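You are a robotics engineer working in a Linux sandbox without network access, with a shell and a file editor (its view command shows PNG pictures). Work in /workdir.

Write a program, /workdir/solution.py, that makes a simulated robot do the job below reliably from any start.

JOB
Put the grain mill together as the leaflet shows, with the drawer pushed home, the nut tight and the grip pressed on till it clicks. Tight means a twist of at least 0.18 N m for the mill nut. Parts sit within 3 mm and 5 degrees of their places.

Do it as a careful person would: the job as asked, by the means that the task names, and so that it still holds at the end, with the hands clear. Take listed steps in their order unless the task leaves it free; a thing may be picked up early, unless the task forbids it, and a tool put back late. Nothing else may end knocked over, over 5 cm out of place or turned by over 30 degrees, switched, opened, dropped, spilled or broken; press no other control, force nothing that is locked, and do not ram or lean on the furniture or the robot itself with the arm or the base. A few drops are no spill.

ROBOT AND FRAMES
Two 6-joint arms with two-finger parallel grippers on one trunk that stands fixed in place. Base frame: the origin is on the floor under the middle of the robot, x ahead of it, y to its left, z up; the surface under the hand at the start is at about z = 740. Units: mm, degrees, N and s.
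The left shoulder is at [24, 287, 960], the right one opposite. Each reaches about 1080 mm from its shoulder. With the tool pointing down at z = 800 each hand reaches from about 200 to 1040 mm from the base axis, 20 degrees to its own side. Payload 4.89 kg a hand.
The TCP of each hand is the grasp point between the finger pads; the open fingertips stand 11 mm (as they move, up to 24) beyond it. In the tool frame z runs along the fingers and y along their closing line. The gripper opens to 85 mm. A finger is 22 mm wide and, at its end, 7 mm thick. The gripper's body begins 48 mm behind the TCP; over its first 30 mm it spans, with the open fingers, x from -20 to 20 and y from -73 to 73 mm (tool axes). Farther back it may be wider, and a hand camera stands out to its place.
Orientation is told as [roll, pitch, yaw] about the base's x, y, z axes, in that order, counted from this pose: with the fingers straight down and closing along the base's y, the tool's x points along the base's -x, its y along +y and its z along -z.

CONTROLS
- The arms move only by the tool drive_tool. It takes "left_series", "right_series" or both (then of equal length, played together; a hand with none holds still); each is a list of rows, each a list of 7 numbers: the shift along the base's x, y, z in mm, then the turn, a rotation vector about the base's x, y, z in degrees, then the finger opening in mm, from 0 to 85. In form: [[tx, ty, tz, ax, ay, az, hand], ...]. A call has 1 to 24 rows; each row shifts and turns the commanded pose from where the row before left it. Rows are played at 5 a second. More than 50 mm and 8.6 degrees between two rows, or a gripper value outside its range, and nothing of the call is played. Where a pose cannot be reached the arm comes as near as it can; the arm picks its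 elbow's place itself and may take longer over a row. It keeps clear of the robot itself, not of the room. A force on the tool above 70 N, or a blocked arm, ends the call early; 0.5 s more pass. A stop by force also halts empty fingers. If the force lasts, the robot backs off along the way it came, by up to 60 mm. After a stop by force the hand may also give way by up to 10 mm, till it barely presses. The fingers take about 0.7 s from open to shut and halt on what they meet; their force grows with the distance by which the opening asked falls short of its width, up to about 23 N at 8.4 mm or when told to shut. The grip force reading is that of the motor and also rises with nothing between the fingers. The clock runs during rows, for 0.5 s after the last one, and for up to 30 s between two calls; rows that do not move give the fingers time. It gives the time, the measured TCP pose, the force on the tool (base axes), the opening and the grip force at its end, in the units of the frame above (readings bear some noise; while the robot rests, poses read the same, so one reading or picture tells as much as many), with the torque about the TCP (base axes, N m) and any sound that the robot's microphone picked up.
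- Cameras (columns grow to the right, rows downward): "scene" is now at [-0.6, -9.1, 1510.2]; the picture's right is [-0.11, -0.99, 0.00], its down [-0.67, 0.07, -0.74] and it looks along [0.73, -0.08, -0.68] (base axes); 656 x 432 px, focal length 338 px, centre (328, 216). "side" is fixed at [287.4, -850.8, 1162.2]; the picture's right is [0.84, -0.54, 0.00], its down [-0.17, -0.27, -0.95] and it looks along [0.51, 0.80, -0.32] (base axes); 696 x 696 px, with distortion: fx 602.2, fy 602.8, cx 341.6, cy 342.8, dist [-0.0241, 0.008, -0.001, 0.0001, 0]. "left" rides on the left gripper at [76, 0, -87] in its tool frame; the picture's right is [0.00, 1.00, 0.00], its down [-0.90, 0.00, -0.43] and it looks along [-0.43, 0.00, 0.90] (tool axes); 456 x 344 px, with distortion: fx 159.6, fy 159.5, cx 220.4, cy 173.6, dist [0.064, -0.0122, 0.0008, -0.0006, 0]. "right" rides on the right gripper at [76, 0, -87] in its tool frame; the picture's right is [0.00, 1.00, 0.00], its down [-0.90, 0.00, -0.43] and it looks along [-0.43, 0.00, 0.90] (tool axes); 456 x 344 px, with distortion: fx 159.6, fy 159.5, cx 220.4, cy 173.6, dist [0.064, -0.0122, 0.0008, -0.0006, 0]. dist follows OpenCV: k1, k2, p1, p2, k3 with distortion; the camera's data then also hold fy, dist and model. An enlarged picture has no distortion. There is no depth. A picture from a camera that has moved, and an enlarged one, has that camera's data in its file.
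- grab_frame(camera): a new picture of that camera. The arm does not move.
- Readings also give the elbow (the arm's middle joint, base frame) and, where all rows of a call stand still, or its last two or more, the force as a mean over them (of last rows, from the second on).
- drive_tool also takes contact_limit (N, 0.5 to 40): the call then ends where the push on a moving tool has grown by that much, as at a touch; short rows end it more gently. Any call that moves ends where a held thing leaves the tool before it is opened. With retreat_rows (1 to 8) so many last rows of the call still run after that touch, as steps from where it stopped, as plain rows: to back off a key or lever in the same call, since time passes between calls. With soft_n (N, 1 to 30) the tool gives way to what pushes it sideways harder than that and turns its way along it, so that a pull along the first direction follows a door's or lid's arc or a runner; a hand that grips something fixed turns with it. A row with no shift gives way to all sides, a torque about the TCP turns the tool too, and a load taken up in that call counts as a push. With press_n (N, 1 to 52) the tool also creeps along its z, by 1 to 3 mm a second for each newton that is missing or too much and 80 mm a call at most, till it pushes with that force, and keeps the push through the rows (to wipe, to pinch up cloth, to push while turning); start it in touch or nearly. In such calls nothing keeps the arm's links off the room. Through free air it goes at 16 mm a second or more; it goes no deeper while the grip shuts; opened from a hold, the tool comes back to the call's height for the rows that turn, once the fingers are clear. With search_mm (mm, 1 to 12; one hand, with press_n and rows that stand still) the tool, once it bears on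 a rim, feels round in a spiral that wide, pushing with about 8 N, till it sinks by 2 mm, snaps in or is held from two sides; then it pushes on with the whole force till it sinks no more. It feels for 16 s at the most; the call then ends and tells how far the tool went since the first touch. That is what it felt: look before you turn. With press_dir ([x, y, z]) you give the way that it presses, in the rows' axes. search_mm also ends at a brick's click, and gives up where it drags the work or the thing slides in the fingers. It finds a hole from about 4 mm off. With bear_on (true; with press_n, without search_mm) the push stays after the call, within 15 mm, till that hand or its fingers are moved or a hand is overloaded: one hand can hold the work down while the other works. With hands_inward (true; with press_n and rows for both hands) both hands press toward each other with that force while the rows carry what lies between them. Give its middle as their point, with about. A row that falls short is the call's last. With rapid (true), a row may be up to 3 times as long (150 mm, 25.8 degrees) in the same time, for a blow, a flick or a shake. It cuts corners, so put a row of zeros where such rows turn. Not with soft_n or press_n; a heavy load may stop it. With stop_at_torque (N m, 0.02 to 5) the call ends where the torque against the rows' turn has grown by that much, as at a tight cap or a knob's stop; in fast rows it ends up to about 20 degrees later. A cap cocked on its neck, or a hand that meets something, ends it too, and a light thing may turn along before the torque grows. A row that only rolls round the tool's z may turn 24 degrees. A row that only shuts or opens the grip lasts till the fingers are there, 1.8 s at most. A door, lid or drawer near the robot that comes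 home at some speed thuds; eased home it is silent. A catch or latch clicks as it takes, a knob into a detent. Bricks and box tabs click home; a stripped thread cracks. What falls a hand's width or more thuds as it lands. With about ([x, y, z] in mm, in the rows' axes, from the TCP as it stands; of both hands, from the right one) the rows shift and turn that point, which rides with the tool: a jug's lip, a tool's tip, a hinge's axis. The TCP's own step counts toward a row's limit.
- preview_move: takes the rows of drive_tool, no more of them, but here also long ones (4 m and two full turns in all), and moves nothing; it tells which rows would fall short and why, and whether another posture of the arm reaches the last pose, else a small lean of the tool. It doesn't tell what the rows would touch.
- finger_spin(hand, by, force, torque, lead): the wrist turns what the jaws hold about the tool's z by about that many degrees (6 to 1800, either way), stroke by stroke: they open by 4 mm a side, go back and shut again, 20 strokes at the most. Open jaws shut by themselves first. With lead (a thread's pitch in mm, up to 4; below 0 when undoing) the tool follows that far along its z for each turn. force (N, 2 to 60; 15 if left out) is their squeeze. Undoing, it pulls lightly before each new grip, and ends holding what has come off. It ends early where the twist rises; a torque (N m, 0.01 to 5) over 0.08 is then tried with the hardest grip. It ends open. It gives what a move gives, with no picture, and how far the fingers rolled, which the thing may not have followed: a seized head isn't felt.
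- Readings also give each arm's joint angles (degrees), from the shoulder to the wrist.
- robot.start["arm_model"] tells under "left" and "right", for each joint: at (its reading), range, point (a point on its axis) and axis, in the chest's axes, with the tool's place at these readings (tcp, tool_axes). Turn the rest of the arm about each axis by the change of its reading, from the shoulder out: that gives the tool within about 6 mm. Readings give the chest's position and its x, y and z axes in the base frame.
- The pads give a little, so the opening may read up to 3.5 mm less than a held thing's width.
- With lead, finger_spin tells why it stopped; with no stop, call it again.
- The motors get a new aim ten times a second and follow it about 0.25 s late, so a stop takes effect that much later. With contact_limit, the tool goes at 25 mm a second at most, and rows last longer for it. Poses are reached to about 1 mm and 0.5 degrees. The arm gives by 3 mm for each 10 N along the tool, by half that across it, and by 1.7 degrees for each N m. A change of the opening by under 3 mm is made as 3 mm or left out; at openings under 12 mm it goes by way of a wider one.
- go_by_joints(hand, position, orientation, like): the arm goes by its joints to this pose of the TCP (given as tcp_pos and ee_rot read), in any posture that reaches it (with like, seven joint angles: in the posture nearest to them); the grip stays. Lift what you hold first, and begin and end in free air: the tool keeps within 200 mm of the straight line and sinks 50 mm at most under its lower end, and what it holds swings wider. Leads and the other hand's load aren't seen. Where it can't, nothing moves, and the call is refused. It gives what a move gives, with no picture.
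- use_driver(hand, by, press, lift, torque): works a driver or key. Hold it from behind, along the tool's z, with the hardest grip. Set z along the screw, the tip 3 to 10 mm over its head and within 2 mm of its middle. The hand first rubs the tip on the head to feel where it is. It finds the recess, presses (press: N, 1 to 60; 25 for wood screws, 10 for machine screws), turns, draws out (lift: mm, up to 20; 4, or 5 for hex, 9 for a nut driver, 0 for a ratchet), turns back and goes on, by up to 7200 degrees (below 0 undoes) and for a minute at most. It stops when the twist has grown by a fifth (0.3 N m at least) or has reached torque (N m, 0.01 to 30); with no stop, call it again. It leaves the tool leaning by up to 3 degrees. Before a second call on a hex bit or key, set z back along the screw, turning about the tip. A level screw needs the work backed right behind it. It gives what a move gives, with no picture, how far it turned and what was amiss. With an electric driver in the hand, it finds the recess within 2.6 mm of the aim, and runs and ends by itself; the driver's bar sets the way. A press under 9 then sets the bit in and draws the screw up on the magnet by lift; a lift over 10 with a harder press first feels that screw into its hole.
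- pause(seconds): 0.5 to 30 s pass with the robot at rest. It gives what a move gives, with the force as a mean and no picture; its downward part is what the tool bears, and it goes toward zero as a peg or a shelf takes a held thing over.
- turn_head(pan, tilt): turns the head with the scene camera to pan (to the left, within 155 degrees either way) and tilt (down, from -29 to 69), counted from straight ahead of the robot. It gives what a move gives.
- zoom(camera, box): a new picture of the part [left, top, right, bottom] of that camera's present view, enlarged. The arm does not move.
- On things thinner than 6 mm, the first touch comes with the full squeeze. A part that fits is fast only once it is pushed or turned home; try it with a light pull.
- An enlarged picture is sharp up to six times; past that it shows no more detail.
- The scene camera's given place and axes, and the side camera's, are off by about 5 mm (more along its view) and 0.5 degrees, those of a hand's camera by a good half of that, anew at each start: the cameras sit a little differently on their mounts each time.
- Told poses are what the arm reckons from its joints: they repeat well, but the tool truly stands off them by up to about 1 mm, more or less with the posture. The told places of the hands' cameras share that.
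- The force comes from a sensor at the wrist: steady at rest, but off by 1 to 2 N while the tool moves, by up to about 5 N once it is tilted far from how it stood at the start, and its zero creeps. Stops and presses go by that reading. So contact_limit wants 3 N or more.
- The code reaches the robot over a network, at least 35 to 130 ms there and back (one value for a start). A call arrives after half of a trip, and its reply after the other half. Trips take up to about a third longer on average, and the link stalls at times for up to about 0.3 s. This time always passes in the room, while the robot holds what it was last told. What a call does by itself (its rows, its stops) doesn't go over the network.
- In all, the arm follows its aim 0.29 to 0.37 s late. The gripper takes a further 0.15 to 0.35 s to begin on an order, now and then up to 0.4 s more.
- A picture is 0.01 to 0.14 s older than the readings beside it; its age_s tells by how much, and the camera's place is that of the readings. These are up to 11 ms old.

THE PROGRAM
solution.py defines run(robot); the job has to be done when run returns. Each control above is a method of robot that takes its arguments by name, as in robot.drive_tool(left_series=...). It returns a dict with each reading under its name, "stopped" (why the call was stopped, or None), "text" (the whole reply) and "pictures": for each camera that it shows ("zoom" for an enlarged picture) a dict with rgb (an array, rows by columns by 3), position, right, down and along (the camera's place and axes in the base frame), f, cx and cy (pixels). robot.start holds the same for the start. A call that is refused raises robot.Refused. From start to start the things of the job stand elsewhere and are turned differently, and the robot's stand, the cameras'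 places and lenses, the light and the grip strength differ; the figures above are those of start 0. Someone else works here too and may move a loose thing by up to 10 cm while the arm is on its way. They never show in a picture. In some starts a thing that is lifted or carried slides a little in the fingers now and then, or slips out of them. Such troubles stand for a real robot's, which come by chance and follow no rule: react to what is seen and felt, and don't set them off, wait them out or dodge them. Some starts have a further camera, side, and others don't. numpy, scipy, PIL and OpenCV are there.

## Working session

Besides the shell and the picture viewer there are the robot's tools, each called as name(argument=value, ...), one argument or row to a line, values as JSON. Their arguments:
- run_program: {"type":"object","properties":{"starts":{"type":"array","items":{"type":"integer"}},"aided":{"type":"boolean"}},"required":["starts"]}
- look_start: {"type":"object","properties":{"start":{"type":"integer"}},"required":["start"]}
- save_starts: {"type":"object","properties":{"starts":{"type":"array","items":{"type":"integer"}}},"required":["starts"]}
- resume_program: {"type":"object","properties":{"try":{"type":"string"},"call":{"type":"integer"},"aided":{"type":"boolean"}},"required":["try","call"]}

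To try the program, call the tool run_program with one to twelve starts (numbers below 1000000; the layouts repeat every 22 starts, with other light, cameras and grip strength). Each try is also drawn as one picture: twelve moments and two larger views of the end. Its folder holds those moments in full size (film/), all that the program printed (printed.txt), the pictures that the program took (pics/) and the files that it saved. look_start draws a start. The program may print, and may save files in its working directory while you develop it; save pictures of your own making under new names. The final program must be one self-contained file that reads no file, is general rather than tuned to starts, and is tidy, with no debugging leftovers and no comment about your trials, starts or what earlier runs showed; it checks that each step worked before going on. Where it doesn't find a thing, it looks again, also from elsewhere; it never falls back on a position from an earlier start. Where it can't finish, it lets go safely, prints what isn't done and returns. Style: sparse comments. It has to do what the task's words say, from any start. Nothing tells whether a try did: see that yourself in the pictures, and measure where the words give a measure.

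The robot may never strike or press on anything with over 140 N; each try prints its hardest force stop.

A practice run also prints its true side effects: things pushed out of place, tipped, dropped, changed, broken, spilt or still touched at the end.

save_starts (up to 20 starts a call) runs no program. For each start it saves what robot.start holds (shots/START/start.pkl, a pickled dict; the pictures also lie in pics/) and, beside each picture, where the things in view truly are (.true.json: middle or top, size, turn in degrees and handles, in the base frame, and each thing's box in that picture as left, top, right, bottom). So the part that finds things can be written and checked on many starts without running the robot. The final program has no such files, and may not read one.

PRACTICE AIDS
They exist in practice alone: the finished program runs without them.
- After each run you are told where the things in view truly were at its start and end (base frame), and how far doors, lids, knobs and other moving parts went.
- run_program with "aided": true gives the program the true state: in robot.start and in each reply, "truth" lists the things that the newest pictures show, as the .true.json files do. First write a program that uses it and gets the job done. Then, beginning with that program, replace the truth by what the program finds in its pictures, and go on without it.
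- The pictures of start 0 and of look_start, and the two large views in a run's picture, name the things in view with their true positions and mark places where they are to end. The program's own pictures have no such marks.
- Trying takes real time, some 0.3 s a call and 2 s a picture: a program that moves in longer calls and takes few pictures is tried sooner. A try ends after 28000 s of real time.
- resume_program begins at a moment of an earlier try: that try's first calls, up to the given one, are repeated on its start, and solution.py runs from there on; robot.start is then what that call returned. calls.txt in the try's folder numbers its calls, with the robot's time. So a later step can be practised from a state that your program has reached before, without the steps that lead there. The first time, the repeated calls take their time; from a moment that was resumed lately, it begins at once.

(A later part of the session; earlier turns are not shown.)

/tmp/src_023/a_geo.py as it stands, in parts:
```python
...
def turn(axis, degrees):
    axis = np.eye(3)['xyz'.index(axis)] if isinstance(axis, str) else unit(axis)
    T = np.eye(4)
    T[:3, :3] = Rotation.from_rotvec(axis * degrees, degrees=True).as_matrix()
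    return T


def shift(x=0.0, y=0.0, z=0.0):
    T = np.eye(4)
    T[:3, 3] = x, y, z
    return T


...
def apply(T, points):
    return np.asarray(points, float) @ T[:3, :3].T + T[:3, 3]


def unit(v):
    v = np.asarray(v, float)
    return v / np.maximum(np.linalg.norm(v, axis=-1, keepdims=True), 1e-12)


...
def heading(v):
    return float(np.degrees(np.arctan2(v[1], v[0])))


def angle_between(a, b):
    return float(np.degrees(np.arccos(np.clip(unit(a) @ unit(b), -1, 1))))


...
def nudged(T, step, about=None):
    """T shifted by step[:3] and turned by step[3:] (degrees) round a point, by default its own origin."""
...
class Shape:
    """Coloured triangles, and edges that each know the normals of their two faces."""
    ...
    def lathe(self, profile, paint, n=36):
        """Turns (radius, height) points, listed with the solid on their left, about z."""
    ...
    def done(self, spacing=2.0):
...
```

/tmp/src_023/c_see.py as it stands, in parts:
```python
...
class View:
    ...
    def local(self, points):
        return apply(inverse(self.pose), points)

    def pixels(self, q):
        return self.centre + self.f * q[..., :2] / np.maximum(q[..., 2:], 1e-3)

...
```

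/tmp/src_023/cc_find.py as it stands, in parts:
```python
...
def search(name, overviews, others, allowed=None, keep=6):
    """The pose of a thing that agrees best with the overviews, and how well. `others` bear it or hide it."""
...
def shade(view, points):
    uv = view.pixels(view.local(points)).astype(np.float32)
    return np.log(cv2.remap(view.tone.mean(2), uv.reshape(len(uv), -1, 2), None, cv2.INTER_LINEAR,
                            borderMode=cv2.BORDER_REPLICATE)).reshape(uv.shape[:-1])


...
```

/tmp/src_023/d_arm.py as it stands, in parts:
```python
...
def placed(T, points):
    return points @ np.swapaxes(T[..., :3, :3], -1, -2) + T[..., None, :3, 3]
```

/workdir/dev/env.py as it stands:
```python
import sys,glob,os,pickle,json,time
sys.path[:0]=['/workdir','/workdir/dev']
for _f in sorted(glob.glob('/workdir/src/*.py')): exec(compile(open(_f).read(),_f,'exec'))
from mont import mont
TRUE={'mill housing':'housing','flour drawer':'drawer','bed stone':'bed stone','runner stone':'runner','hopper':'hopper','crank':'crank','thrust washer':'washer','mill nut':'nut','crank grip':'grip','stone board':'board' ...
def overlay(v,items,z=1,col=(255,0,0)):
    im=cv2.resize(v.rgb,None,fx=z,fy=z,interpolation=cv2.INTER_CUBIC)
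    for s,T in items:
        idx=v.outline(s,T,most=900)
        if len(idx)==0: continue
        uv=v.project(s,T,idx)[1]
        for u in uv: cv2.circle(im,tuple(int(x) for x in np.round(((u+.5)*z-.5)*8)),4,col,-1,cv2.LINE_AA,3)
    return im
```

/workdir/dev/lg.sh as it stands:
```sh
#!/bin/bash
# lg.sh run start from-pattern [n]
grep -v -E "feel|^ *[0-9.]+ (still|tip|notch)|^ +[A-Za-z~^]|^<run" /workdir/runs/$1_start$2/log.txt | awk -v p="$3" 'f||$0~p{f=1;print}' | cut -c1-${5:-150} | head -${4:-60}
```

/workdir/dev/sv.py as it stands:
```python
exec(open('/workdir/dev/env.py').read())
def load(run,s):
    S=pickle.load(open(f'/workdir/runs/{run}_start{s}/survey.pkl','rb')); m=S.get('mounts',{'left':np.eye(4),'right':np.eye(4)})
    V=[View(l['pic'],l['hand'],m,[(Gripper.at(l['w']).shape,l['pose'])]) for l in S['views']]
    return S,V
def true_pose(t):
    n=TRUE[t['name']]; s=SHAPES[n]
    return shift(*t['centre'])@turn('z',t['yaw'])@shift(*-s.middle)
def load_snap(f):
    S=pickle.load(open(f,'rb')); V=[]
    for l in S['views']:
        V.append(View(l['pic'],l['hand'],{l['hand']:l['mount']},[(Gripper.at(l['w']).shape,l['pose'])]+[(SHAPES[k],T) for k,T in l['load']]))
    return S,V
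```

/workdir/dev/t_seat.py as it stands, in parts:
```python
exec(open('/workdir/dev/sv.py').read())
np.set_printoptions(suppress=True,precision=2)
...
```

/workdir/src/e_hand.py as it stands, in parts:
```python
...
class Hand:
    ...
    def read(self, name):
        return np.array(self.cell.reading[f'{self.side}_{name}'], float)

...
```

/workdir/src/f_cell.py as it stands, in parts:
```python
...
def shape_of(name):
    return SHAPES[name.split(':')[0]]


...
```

View /tmp/m.jpg

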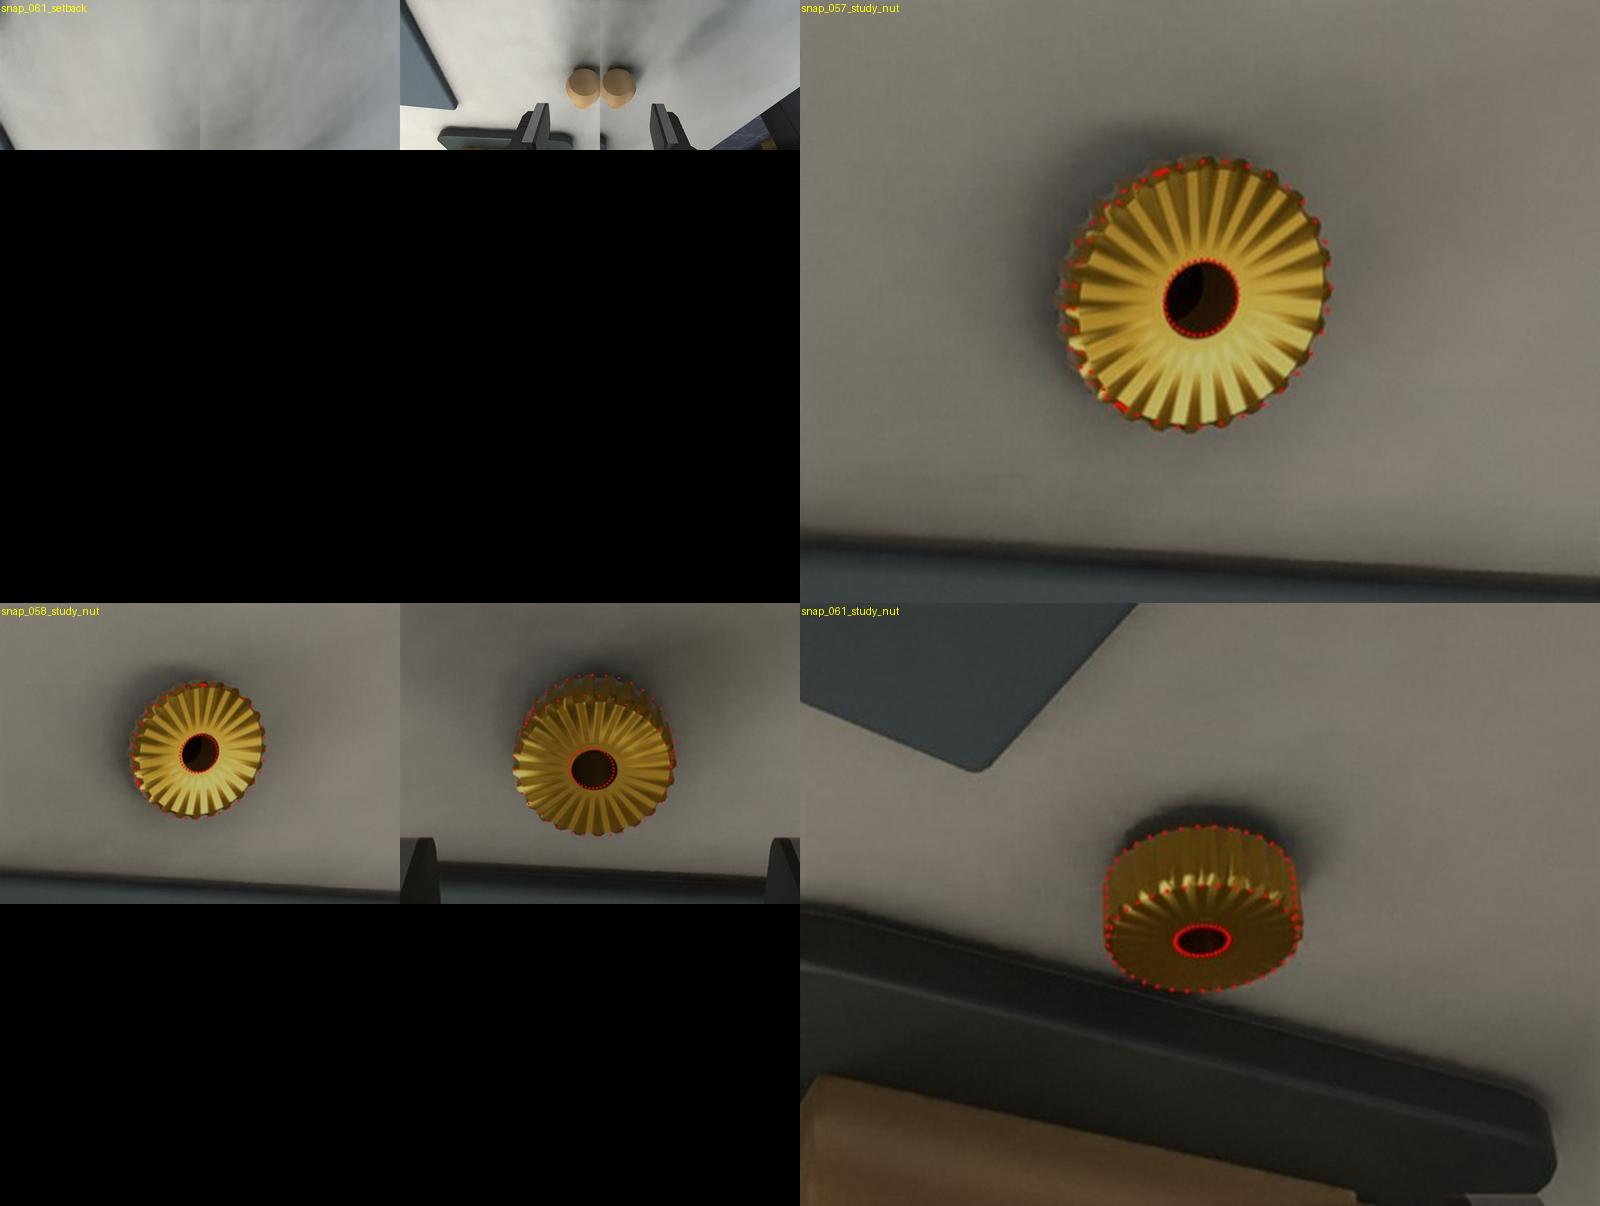

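```bash
cd /workdir; export OMP_NUM_THREADS=1; python - <<'EOF'
exec(open('dev/harness.py').read())
for s in (0,1):
    S=pickle.load(open(f'runs/024_start{s}/state_before_nut.pkl','rb')); T=S['poses']['nut']
    print(T[:3,3],angle_between(T[:3,2],UP),{k:v for k,v in S['truth']['mill nut'].items() if k in('centre','tilt')})
    for k in ('board:1','board:2'): print(S['poses'][k][:3,3],heading(S['poses'][k][:3,0]))
EOF
grep "find nut" runs/024_start[01]/log.txt; dev/lg.sh 024 0 before_bed 8; dev/lg.sh 024 5 before_crank 24;  for s in 1 3 4; do grep -E "twists|spun|press |HEARD|confirm (nut|grip)|bears (nut|grip)" runs/024_start$s/log.txt | cut -c1-130; done
```

```text
[ 666.25 -374.87  734.56] 14.569550378123836 {'centre': [665.0, -374.0, 749.0], 'tilt': 10}
[ 804.37 -309.45  739.77] 90.05948708794514
[785.2  201.74 740.38] 98.12194377859537
[ 657.95 -277.71  732.09] 11.720313670766902 {'centre': [653.0, -272.0, 748.0], 'tilt': 0}
[ 820.58 -212.85  739.09] 87.19888024475867
[785.21 284.3  739.76] 88.30955773485734
runs/024_start0/log.txt:  82.7 find nut 0.65 ERR[ 1.8 -2.6 -6.6] yaw-106.5 t10
runs/024_start1/log.txt:  76.6 find nut 0.57 ERR[ 4.8 -1.9 -8. ] yaw-2.0 t0
runs/024_start1/log.txt: 664.3 find nut 0.59 ERR[0.6 0.4 0.1] yaw-1.3 t0
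runs/024_start1/log.txt: 709.4 find nut 0.58 ERR[ 0.4 -0.6  0.1] yaw123.7 t0
 227.3 STATE before_bed_stone 109
 227.3 plan bed stone 0.7 left [ 0.59  0.34 -0.73]
 239.3 study bed stone 0.93 0.94 moved [-1.  -0.3  1.1] tilt 0.1 ERR[-0.3 -1.1  1.9] yaw-96.4 t0
 241.6 study bed stone 0.91 0.95 moved [-0.6 -0.2  0.7] tilt 0.5 ERR[-0.  -1.1  1.5] yaw-96.4 t0
 250.4 slot [-0.11 -0.12 -0.02  0.63  0.05 -0.12] ERR[-0.  -1.1  1.5] yaw0.1 t0
 250.4 plan bed stone 0.2 left [-0.07  0.68 -0.73]
 258.1 study bed stone 0.66 0.19 moved [ 0.1  0.1 -0. ] tilt 0.6 ERR[-37.   37.9   1.5] yaw-3.9 t0
 258.1 SETBACK the bed stone is not where it was
 416.6 STATE before_crank 227
 416.6 plan crank 3.3 right [ 0.04  0.17 -0.98]
 427.5 study crank 0.71 0.77 moved [-0.3 -0.2  1. ] tilt 0.6 ERR[0.8 0.2 0.2] yaw0.4 t0
 429.9 study crank 0.67 0.68 moved [-0.3 -0.2  1.1] tilt 0.6 ERR[0.7 0.2 0.4] yaw0.3 t0
 429.9 plan crank 2.9 right [ 0.04  0.17 -0.98]
 440.3 closed crank 33.7 27.2 [0.6 1.5 1.9] [ 0.2 -0.7  0.4]
 442.4 lifted 33.7 [ 1.3  1.2 -1.1] [-0.21  0.22  0.02]
 450.6 mill housing 0.81 [ 2.1  0.5 -1.2] 0.2 ERR[ 0.8 -0.3  1.2] yaw0.4 t0
 450.6 hex 0.81 -0.6 ERR[1.6 0.3 0.7] yaw120.1 t0
 453.1 load crank 0.74 [ 0.17 -0.93 -0.2 ] [0.6 0.  0.1] ERR[0.4 0.4 0.5] yaw-0.0 t0
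 461.4 bears crank [0.2 0.3 7.2] [ 0.7  1.5 -1.1]
 473.6 bears crank [-0.4  0.5 -1. ] [ 0.5  0.7 -1.1]
 481.3 mill housing 0.71 [ 0.1 -0.4  0.2] -0.0 ERR[ 0.7 -0.2  1.5] yaw0.4 t0
 481.3 confirm crank 0.38 [-0.3 -0.6 -1. ] 2.1 11.7 ERR[0.1 0.1 0.2] yaw-2.2 t0
 481.3 SETBACK the crank does not sit in its place
 482.9 STATE setback267 267
 509.2 find rests 0.58 
 509.2 plan crank 3.5 right [ 0.03  0.01 -1.  ]
 517.4 study crank 0.69 0.76 moved [ 0.7 -0.1 -2.2] tilt 1.6 ERR[ 1.4  0.6 -1.4] yaw0.3 t0
 519.9 study crank 0.71 0.81 moved [ 0.9  0.4 -0.8] tilt 0.5 ERR[ 1.7  0.7 -0.3] yaw-0.2 t0
 519.9 plan crank 3.4 right [-0. -0. -1.]
 530.8 closed crank 33.3 27.5 [0.8 1.  0.4] [-0.7  0.5 -0.1]
 533.2 lifted 33.3 [ 0.9  0.6 -2.2] [-0.08  0.15 -0.01]
 538.3 mill housing 0.87 [ 1.5  1.1 -0.9] -0.2 ERR[0.5 0.6 0.7] yaw0.4 t0
 421.3 HEARD thud
 686.1 HEARD thud
 778.0 bears nut [0.2 0.3 6.6] [1.2 0.5 0.8]
 820.5 spun None 720.0 [-1.1  1.1 32.9] [  0.1  -1.  -44.6]
 873.1 spun None 720.0 [-1.1  1.5 30.8] [ -0.3  -1.  -44.6]
 932.6 spun the twist at the wrist rose to the torque asked for 643.0 [-1.1  1.1 29.5] [-0.6 -0.3 28.3]
 941.9 twists [-0.06 -0.15  0.21  0.44  0.58  0.51]
 947.7 confirm nut 0.76 [-0.  -0.2 -0.3] 0.7 0.0 ERR[ 0.5 -2.   1.6] yaw-41.3 t0
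 987.4 bears grip [ 0.1  0.1 -0.7] [ 2.3 -0.3  5.5]
1006.4 press 10 [ 0.3 -0.2 -2.6] [ 0.  -0.7 11.3] 
1009.0 press 14 [ 0.  -0.2 -2.8] [ 0.7 -1.2 14.4] 
1011.6 HEARD snap
1011.6 press 18 [ 0.9 -0.6 -3.7] [ 0.2 -2.1 17.4] snap
1020.2 confirm grip 0.89 [ 0.6  0.7 -1. ] 0.9 0.0 ERR[ 1.  -1.5  0.9] yaw163.8 t0
 491.1 HEARD thud
 606.2 bears nut [ 0.7 -0.6  9.2] [-0.1 -0.3  0.5]
 651.0 spun None 720.0 [-1.3  0.2 37.2] [   0.8    3.4 -106.3]
 705.0 spun None 720.0 [-1.3  0.3 35.4] [   0.9    3.3 -105.7]
 757.8 spun None 720.0 [-1.7  0.1 33.8] [   1.8    3.1 -105.2]
 783.8 spun the twist at the wrist rose to the torque asked for 116.0 [-1.3  0.2 34.4] [ 2.2 -2.7  4.2]
 793.8 twists [ 0.05 -0.06 -0.04  0.34  0.6   0.65]
 799.9 confirm nut 0.77 [ 0.4 -0.1 -0.5] 1.5 0.0 ERR[-0.1 -0.9  0.6] yaw166.9 t0
 838.5 bears grip [0.4 0.7 1.6] [ 0.3 -1.8 -1.1]
 859.1 press 10 [ 0.4  0.2 -2.4] [0.1 0.1 9.5] 
 861.8 press 14 [ 0.7  0.4 -2.7] [-0.4  0.4 14.6] 
 864.5 HEARD snap
 864.5 press 18 [ 1.   0.8 -3.6] [ 0.   1.4 18.2] snap
 873.7 confirm grip 0.89 [-0.3 -0.6 -0.8] 0.9 -0.0 ERR[ 0.7 -1.4 -0.1] yaw-124.8 t0
 725.6 bears nut [0.6 0.4 6.2] [0.9 0.4 0.2]
 770.3 spun None 720.0 [ 0.4  0.7 34.1] [ -0.1   2.4 -96.5]
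 822.8 spun None 720.0 [ 0.1  0.2 32.7] [  0.2   2.4 -96.6]
 874.8 spun None 720.0 [-0.   0.3 30.7] [  0.5   2.6 -95.6]
 899.4 spun the twist at the wrist rose to the torque asked for 92.0 [ 0.4  1.1 30.8] [ 1.9 -1.3 23.9]
 906.6 twists [0.33 0.36 0.4 ]
 913.1 confirm nut 0.76 [-0.6  0.3 -1. ] 1.2 0.0 ERR[-0.5 -1.   1.1] yaw-26.3 t0
 955.8 bears grip [ 0.3 -0.1  0.9] [-1.9  0.5 -0.1]
 976.3 press 10 [ 0.9  0.5 -1.2] [-0.4 -0.2 10.2] 
 979.1 press 14 [ 1.2  0.4 -1.4] [-0.5  0.3 14.2] 
 981.8 HEARD snap
 981.8 press 18 [ 0.9  0.8 -2.1] [-2.1 -1.6 17.9] snap
 991.1 confirm grip 0.93 [-0.7  0.7 -1.2] 0.8 -0.0 ERR[-0.1 -1.4  1.1] yaw-26.1 t0
```

```bash
cd /workdir; dev/lg.sh 024 1 before_crank 16; cat runs/024_start1/printed.txt; cat > dev/rp.py <<'EOF'
import re,sys
f,a,b=sys.argv[1],float(sys.argv[2]),float(sys.argv[3])
for l in open(f):
    m=re.search(r'time_s: ([\d.]+)',l)
    if not m or not a<=float(m.group(1))<=b: continue
    o=l.split(' time_s')[0][:70]+' t'+m.group(1)
    for s in('left','right'):
        g=lambda k:re.search(s+'_'+k+r': ([^;]+)',l).group(1)
        p=eval(g('tcp_pos'))
        if abs(p[0]-420)+abs(abs(p[1])-540)>20: o+=f" {s[0]} {g('tcp_pos')} {g('ee_rot')} F{g('force')} w{g('grip_width')}"
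    print(o)
EOF
python dev/rp.py runs/024_start1/replies.txt 410 423; python dev/rp.py runs/024_start1/replies.txt 681 688; python dev/rp.py runs/024_start2/replies.txt 235 256;  python dev/rp.py runs/024_start3/replies.txt 480 492; python dev/rp.py runs/024_start2/replies.txt 516 554
```

```text
 390.0 STATE before_crank 227
 390.0 plan crank inf None None
 390.0 plan crank inf None None
 390.0 plan crank inf None None
 390.0 plan washer 3.3 right [ 0. -0. -1.]
 400.6 study washer 0.83 0.88 moved [0.9 0.3 0.1] tilt 1.6 ERR[ 0.9 -1.2 -0.2] yaw92.4 t0
 402.8 study washer 0.79 0.86 moved [ 1.2  0.1 -0.4] tilt 1.2 ERR[ 1.2 -1.3 -0.6] yaw92.4 t0
 402.8 plan washer 3.0 right [ 0. -0. -1.]
 411.9 closed washer 26.0 35.2 [0.4 1.2 0.3] [0.2 0.3 0.4]
 413.8 lifted 26.0 [ 1.2  0.8 -0.5] [-0.17  0.13  0.  ]
 421.3 HEARD thud
 421.3 SETBACK the washer slipped out of the fingers
 422.3 STATE setback243 243
 449.4 find rests 0.58 
 449.4 find crank 0.44 ERR[ 3.3 -3.1 -3.8] yaw0.9 t0
 449.4 find washer 0.6 ERR[-0.2  1.7 -0.1] yaw88.8 t0
Setback: the washer slipped out of the fingers.
Setback: no grasp suits the nut.
Setback: the nut slipped out of the fingers.
DONE 1025.3
238 drive_tool {'contact_limit': 4} t410.5 r [818.3, -283.0, 780.9] [-0.4, 0.0, -0.3] F[0.5, 1.3, 0.2] w37.2
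239 drive_tool {} t411.9 r [818.4, -283.0, 780.9] [-0.4, 0.0, -0.3] F[0.4, 1.2, 0.3] w26.0
240 drive_tool {} t413.8 r [818.1, -282.9, 805.9] [-0.4, 0.0, -0.3] F[1.2, 0.8, -0.5] w26.0
241 drive_tool {} t419.6 r [592.1, 261.0, 939.1] [0.1, -0.1, 38.0] F[1.0, 0.4, -0.5] w26.0
242 drive_tool {} t421.3 r [570.7, 279.4, 846.9] [0.3, -0.1, 39.8] F[0.8, 0.6, 0.6] w0.0
243 pause {'seconds': 0.5} t422.3 r [570.7, 279.3, 846.9] [0.3, -0.1, 39.8] F[0.7, 0.7, 0.2] w0.0
443 drive_tool {} t681.6 r [652.4, -275.8, 770.7] [7.9, -1.4, 0.5] F[0.4, 0.2, 1.0] w30.8
444 drive_tool {} t683.5 r [652.3, -275.9, 795.1] [8.0, -1.3, 0.5] F[0.7, 1.0, -1.1] w30.4
445 drive_tool {} t686.1 r [628.7, -141.5, 904.3] [3.8, -2.1, 33.9] F[0.3, 0.3, -0.2] w0.0
446 pause {'seconds': 0.5} t687.1 r [628.7, -141.6, 904.4] [3.9, -2.1, 33.8] F[0.6, 0.6, 0.1] w0.0
150 drive_tool {} t235.0 r [805.3, -36.4, 811.6] [-0.4, -0.1, -25.1] F[0.8, -0.2, 0.4] w8.0
151 drive_tool {} t236.8 r [805.7, -36.3, 836.4] [-0.4, -0.2, -25.2] F[1.0, -0.1, -1.5] w8.0
152 drive_tool {} t240.6 r [840.6, 30.6, 858.3] [0.2, 0.1, -108.3] F[0.8, -0.1, -1.2] w8.0
155 drive_tool {} t242.6 r [788.1, 42.7, 858.3] [-0.2, 0.3, -108.2] F[0.7, -0.3, -1.6] w8.0
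158 drive_tool {} t244.9 r [787.9, 84.3, 846.5] [0.2, 0.0, -108.7] F[0.6, -0.1, -1.0] w8.0
160 drive_tool {} t246.7 r [786.2, 81.4, 824.3] [-2.1, -0.4, -107.5] F[1.0, -0.1, -1.3] w8.0
161 drive_tool {} t247.3 r [786.5, 83.0, 828.1] [-1.9, -0.8, -107.6] F[0.7, -0.8, -0.5] w0.0
162 pause {'seconds': 0.5} t248.3 r [786.8, 83.0, 827.8] [-1.8, -0.8, -107.5] F[0.5, -0.8, -0.5] w0.0
167 drive_tool {} t254.1 r [656.7, -385.0, 854.2] [-2.2, -0.9, -137.2] F[1.1, -0.9, -0.7] w0.0
168 drive_tool {} t255.3 r [632.8, -399.6, 848.7] [-2.2, -1.0, -138.9] F[1.2, -0.2, -0.4] w0.0
279 drive_tool {} t480.1 r [905.6, -380.5, 781.4] [-0.1, 0.2, -134.1] F[0.0, -0.3, 1.2] w26.0
280 drive_tool {} t482.0 r [904.6, -380.4, 806.1] [-0.1, 0.2, -134.1] F[-0.2, 0.0, 0.1] w26.0
281 drive_tool {} t486.8 r [643.0, -124.7, 1005.8] [0.0, 0.0, -101.2] F[-0.1, -0.2, -0.1] w26.0
284 drive_tool {} t489.3 r [734.9, -70.6, 1005.6] [0.3, 0.2, -100.7] F[-0.2, -0.4, -0.1] w26.0
287 drive_tool {} t491.1 r [695.6, -71.6, 993.1] [0.3, 0.2, -101.2] F[-0.2, -0.2, 0.0] w0.0
345 drive_tool {} t516.9 l [600.0, 166.9, 1071.6] [0.0, 0.2, -128.8] F[0.3, -0.6, -2.3] w4.8
347 drive_tool {} t518.9 l [600.9, 167.9, 1051.8] [1.1, 0.2, -128.8] F[0.1, -0.3, -2.2] w4.8
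348 drive_tool {} t520.1 l [599.9, 167.0, 1051.4] [0.7, 0.2, -129.3] F[-0.2, -0.6, -2.8] w4.8
349 drive_tool {} t521.5 l [600.2, 167.3, 1051.4] [1.0, -0.2, -128.5] F[-0.2, 0.0, -2.2] w4.8
350 drive_tool {'contact_limit': 8} t526.9 l [599.9, 167.8, 955.7] [0.9, -0.1, -128.5] F[-0.5, -0.3, -2.6] w2.8
351 drive_tool {'contact_limit': 8} t528.7 l [600.1, 167.4, 931.3] [0.9, -0.1, -128.5] F[0.1, 0.1, -2.4] w2.8
352 drive_tool {'contact_limit': 4.0} t530.8 l [600.1, 168.0, 927.5] [0.9, -0.2, -128.5] F[0.7, -0.3, -1.6] w2.8
353 drive_tool {} t531.6 l [600.0, 168.1, 929.7] [1.0, -0.1, -128.5] F[0.5, -0.8, -2.5] w2.8
354 drive_tool {'contact_limit': 4.0} t533.3 l [600.1, 167.9, 927.7] [1.0, -0.2, -128.5] F[-0.1, -0.5, -2.0] w2.8
355 drive_tool {'press_n': 5, 'search_mm': 3, 'press_dir': [0, 0, -1]} t550.5 l [600.0, 169.7, 927.0] [1.0, -0.6, -126.1] F[-3.7, -1.9, 4.2] w2.5
356 drive_tool {} t551.3 l [600.6, 169.5, 927.2] [1.0, -0.6, -126.4] F[-3.0, -2.1, 1.9] w2.5
357 drive_tool {'contact_limit': 4.0} t552.7 l [600.8, 169.8, 927.3] [0.9, -0.7, -126.5] F[-1.5, -1.4, -2.4] w2.0
358 pause {'seconds': 0.5} t553.7 l [600.9, 170.4, 927.4] [1.1, -0.8, -126.3] F[-2.3, -1.8, -0.2] w2.5
```

```bash
cd /workdir
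cat > dev/t_level.py <<'EOF'
exec(open('/workdir/dev/sv.py').read())
for f in sorted(glob.glob('runs/024_start*/snap_*study_*.pkl')):
    name=f.split('study_')[1][:-4].replace('_',' ')
    if name=='grip': continue
    S,V=load_snap(f)
    if len(V)!=2: continue
    t=[t for k,t in S['truth'].items() if TRUE.get(k)==name][0]
    shape=SHAPES[name]; T=S['fit'][0]; others=[(shape_of(k),P) for k,P in S['poses'].items() if k!=name]
    free,a=fit(shape,T,V,(4,4,3,4,4,0.01 if name in ROUND else 5),(1.2,0.7,0.5),others,T[:3,:3])
    tilt=angle_between(free[:3,2],UP)
    L=nudged(free,np.r_[0,0,0,unit(np.cross(free[:3,2],UP))*tilt],apply(free,shape.middle))
    calm,b=fit(shape,L,V,(4,4,3,0.01,0.01,0.01 if name in ROUND else 5),(3,2,1.2,0.7,0.5),others)
    extra=''
    if name=='nut':
        F=calm@shift(z=10.6)@turn('x',180)@shift(z=-10.6)
        extra='flip %.2f'%fit(shape,F,V,(4,4,3,0.01,0.01,0.01),(3,2,1.2,0.7,0.5),others)[1]
    if name=='bed stone':
        def lines(*offsets):
            line = [(x, y, 20) for x in np.linspace(9, 24, 12) for y in offsets]
            return np.concatenate([apply(turn('z', a), line) for a in range(0, 360, 30)])
        poses = np.array([calm @ turn('z', a) for a in np.arange(-15, 15, 0.5)])
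        c = np.mean([shade(v, placed(poses, lines(3.6, 6.1))).mean(1) - shade(v, placed(poses, lines(4.5, 5.2))).mean(1) for v in V],0)
        extra='furrow %.3f %.3f'%(c.max(),c.min())
    if tilt>1.5 or t['tilt'] not in(0,180) or extra: print(f[9:15],name,'true',t['tilt'],'free %.1f %.2f calm %.2f'%(tilt,a,b),(apply(calm,shape.middle)-t['centre']).round(1),extra)
EOF
OMP_NUM_THREADS=1 python dev/t_level.py
```

```text
start0 bed stone true 0 free 0.5 0.91 calm 0.90 [-0.1 -1.1  1.6] furrow 0.278 -0.086
start0 bed stone true 0 free 0.4 0.94 calm 0.94 [-1.8  0.2  0.4] furrow 0.285 -0.091
start0 washer true 0 free 2.6 0.87 calm 0.86 [-1.   0.   0.1] 
start1 bed stone true 0 free 0.4 0.86 calm 0.86 [ 0.3 -0.4  1.9] furrow 0.278 -0.089
start1 nut true 0 free 9.1 0.74 calm 0.70 [ 0.3 -1.8  1.4] flip 0.49
start1 nut true 0 free 2.8 0.81 calm 0.74 [ 0.7 -1.3  0.8] flip 0.55
start1 nut true 0 free 3.8 0.77 calm 0.71 [ 0.2 -0.7  0.8] flip 0.52
start2 drawer true 10 free 10.5 0.73 calm 0.37 [ 2.6 -0.8  3.8] 
start2 bed stone true 0 free 0.6 0.87 calm 0.87 [-0.1 -0.2  0.8] furrow 0.249 -0.082
start3 bed stone true 0 free 1.1 0.87 calm 0.87 [-0.3 -1.2  0.6] furrow 0.286 -0.092
start3 washer true 0 free 2.1 0.84 calm 0.84 [ 0.6 -0.5  0.6] 
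start3 nut true 0 free 3.0 0.75 calm 0.73 [ 1.  -0.9 -0.3] flip 0.58
start4 bed stone true 0 free 0.6 0.90 calm 0.89 [-0.2 -0.9  1.2] furrow 0.281 -0.089
start4 washer true 0 free 2.7 0.83 calm 0.82 [ 0.9 -2.3 -1.2] 
start4 washer true 0 free 3.4 0.85 calm 0.84 [-0.9 -0.6  2.1] 
start4 washer true 30 free 27.2 0.88 calm 0.54 [ 0.8 -1.9 -0.9] 
start4 washer true 0 free 3.2 0.85 calm 0.85 [-0.6 -0.7  2. ] 
start4 nut true 0 free 2.5 0.74 calm 0.74 [-0.2 -1.6  1.1] flip 0.62
start5 bed stone true 0 free 0.3 0.87 calm 0.87 [-1.3  0.3  2.7] furrow 0.274 -0.089
start5 washer true 0 free 1.6 0.86 calm 0.85 [ 0.5  0.1 -0.2] 
start5 washer true 0 free 1.7 0.80 calm 0.80 [1.2 0.4 0.4] 
start5 nut true 0 free 4.6 0.76 calm 0.69 [ 1.8  0.2 -0.8] flip 0.51
start5 nut true 0 free 4.0 0.76 calm 0.73 [ 1.8  1.4 -1. ] flip 0.53
start5 nut true 0 free 5.2 0.75 calm 0.75 [ 1.4  1.5 -0.7] flip 0.55
start5 nut true 0 free 3.9 0.78 calm 0.73 [ 1.5  1.4 -0.1] flip 0.55
start5 nut true 0 free 3.8 0.79 calm 0.75 [ 2.1  0.6 -1.7] flip 0.57
start5 nut true 0 free 4.2 0.79 calm 0.74 [ 1.4  0.4 -1. ] flip 0.56
```

```bash
cd /workdir; cat > /tmp/a.py <<'EOF'
exec(open('/workdir/dev/sv.py').read())
ims=[]
for f in [sorted(glob.glob('runs/024_start1/snap_*study_nut.pkl'))[3],sorted(glob.glob('runs/024_start5/snap_*study_nut.pkl'))[1],glob.glob('runs/024_start3/snap_*confirm_nut.pkl')[0]]:
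    S,V=load_snap(f); shape=SHAPES['nut']; T=S['fit'][0]
    L=shift(*T[:3,3]); calm,b=fit(shape,L,V,(4,4,3,0.01,0.01,0.01),(3,2,1.2,0.7,0.5))
    for v in V:
        im=overlay(v,[(shape,calm)],2); c=(v.pixels(v.local(apply(calm,shape.middle)))*2).astype(int); r=int(22*2*v.f/v.local(calm[:3,3])[2])
        ims.append(cv2.resize(im[max(c[1]-r,0):c[1]+r,max(c[0]-r,0):c[0]+r],(480,480)))
cv2.imwrite('/tmp/m.jpg',np.vstack([np.hstack(ims[0::2]),np.hstack(ims[1::2])])[...,::-1])
EOF
rm /tmp/m.jpg; OMP_NUM_THREADS=1 python /tmp/a.py
```

```text
(no output)
```

View /tmp/m.jpg

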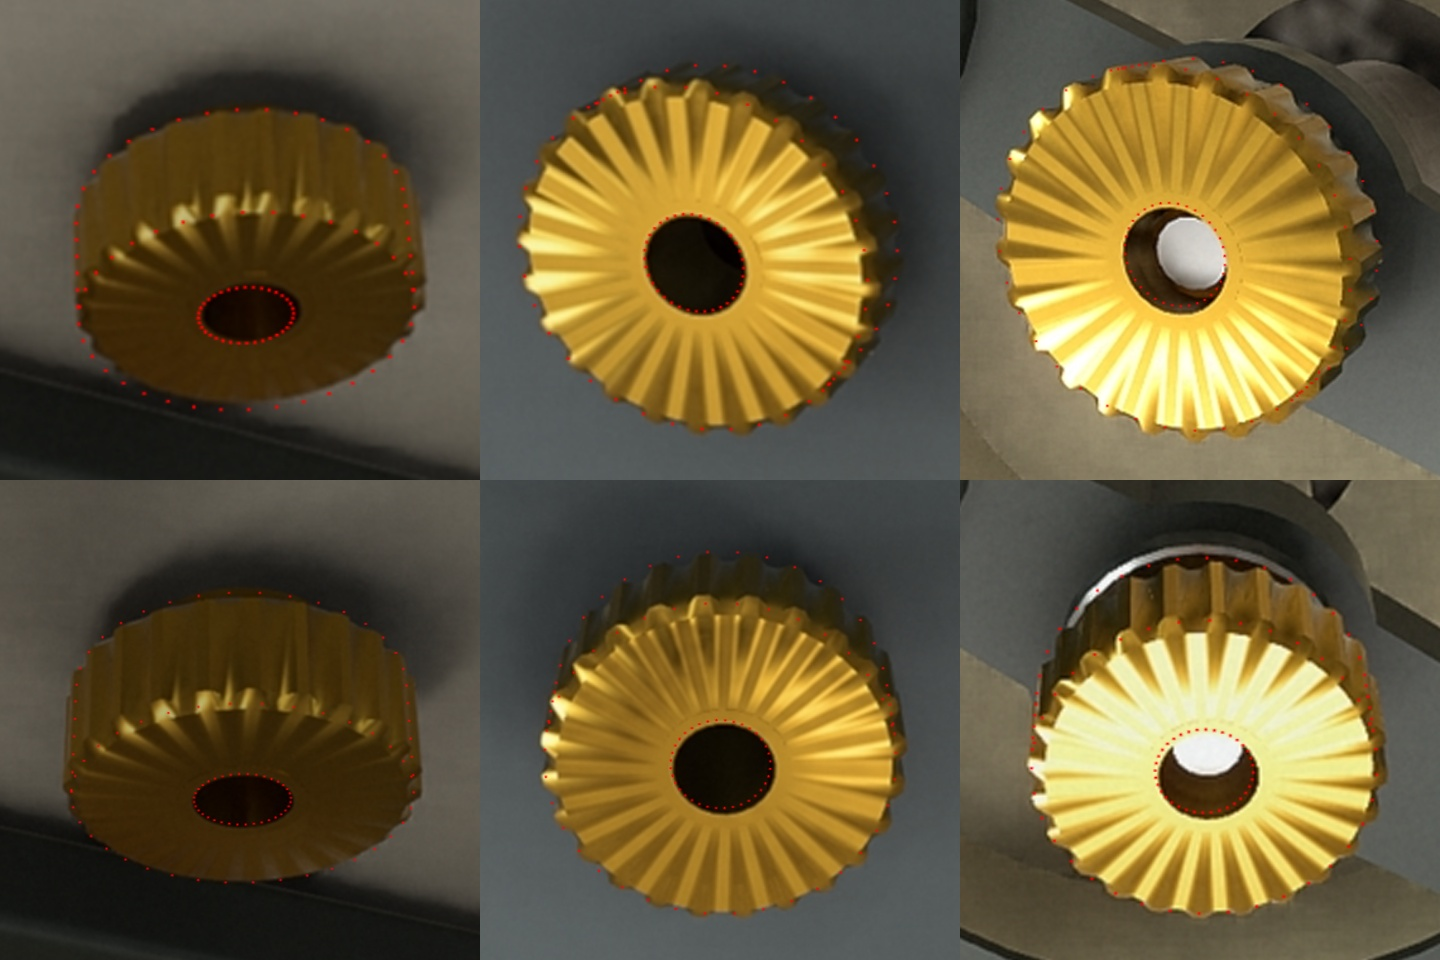

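```bash
cd /workdir; cat > /tmp/a.py <<'EOF'
exec(open('/workdir/dev/sv.py').read())
D=[]
for f in sorted(glob.glob('runs/024_start*/snap_*study_nut.pkl'))+glob.glob('runs/024_start*/snap_*confirm_nut.pkl'):
    S,V=load_snap(f)
    if len(V)==2: D.append((shift(*S['fit'][0][:3,3]),V))
D=D[::1][:12]
def mk(p):
    h,R,z0,z1,r2=p
    return Shape().lathe([(h, 0), (7.2, 0), (7.2, z0), (R, z0), (R, z1), (r2, 16), (h, 16), (h, 0)], 'brass').done(1.0)
def ev(p,free=False):
    s=mk(p); r=[fit(s,T,V,(4,4,3,4,4,0.01) if free else (4,4,3,0.01,0.01,0.01),(1.5,0.7,0.4)) for T,V in D]
    return np.mean([x[1] for x in r]),[round(angle_between(x[0][:3,2],UP),1) for x in r]
p=np.array([4.2,15,5,14.8,13.9]); best=ev(p)[0]; print(best)
for it in range(2):
    for k,st in enumerate([0.15,0.3,0.5,0.4,0.3]):
        for d in(st,-st):
            while True:
                q=p.copy(); q[k]+=d/(it+1); e=ev(q)[0]
                if e>best+1e-3 and q[3]<15.8: p,best=q,e
                else: break
    print(p,best,ev(p,True))
EOF
OMP_NUM_THREADS=1 python /tmp/a.py
```

```text
0.7228784590866167
[ 4.2 14.7  5.5 14.8 14.2] 0.752947212890062 (np.float64(0.7621935693503725), [3.2, 1.4, 0.9, 0.3, 1.0, 0.7, 1.0, 1.1, 0.7, 1.1, 1.0, 1.5])
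[ 4.2 15.   5.5 14.8 14.2] 0.7787694543563796 (np.float64(0.7815390831200304), [1.1, 1.3, 0.5, 0.5, 0.4, 0.3, 0.6, 0.1, 0.3, 0.2, 0.2, 0.8])
```

```bash
cd /workdir; ls; wc -l src/*.py dev/*.py; cat solution.py
```

```text
__pycache__
dev
lib0.py
mont.py
pics
runs
shots
show_truth.py
solution.py
src
start0
   194 src/a_geo.py
   105 src/b_parts.py
   144 src/c_see.py
   229 src/cc_find.py
   177 src/d_arm.py
   219 src/e_hand.py
    38 src/ee_grasp.py
   138 src/f_cell.py
   251 src/g_work.py
   355 src/h_job.py
    55 dev/dims.py
    13 dev/env.py
    57 dev/harness.py
    72 dev/measure.py
     9 dev/measure2.py
    11 dev/rp.py
    13 dev/sv.py
    24 dev/t_col.py
    19 dev/t_find.py
    14 dev/t_g.py
    29 dev/t_kin.py
    10 dev/t_leaf.py
    24 dev/t_level.py
     6 dev/t_mem.py
    19 dev/t_misc.py
     8 dev/t_notch.py
    12 dev/t_seat.py
    11 dev/t_show.py
  2256 total
exec(open('/workdir/dev/harness.py').read())
def run(robot):
    drive(make(robot))
```

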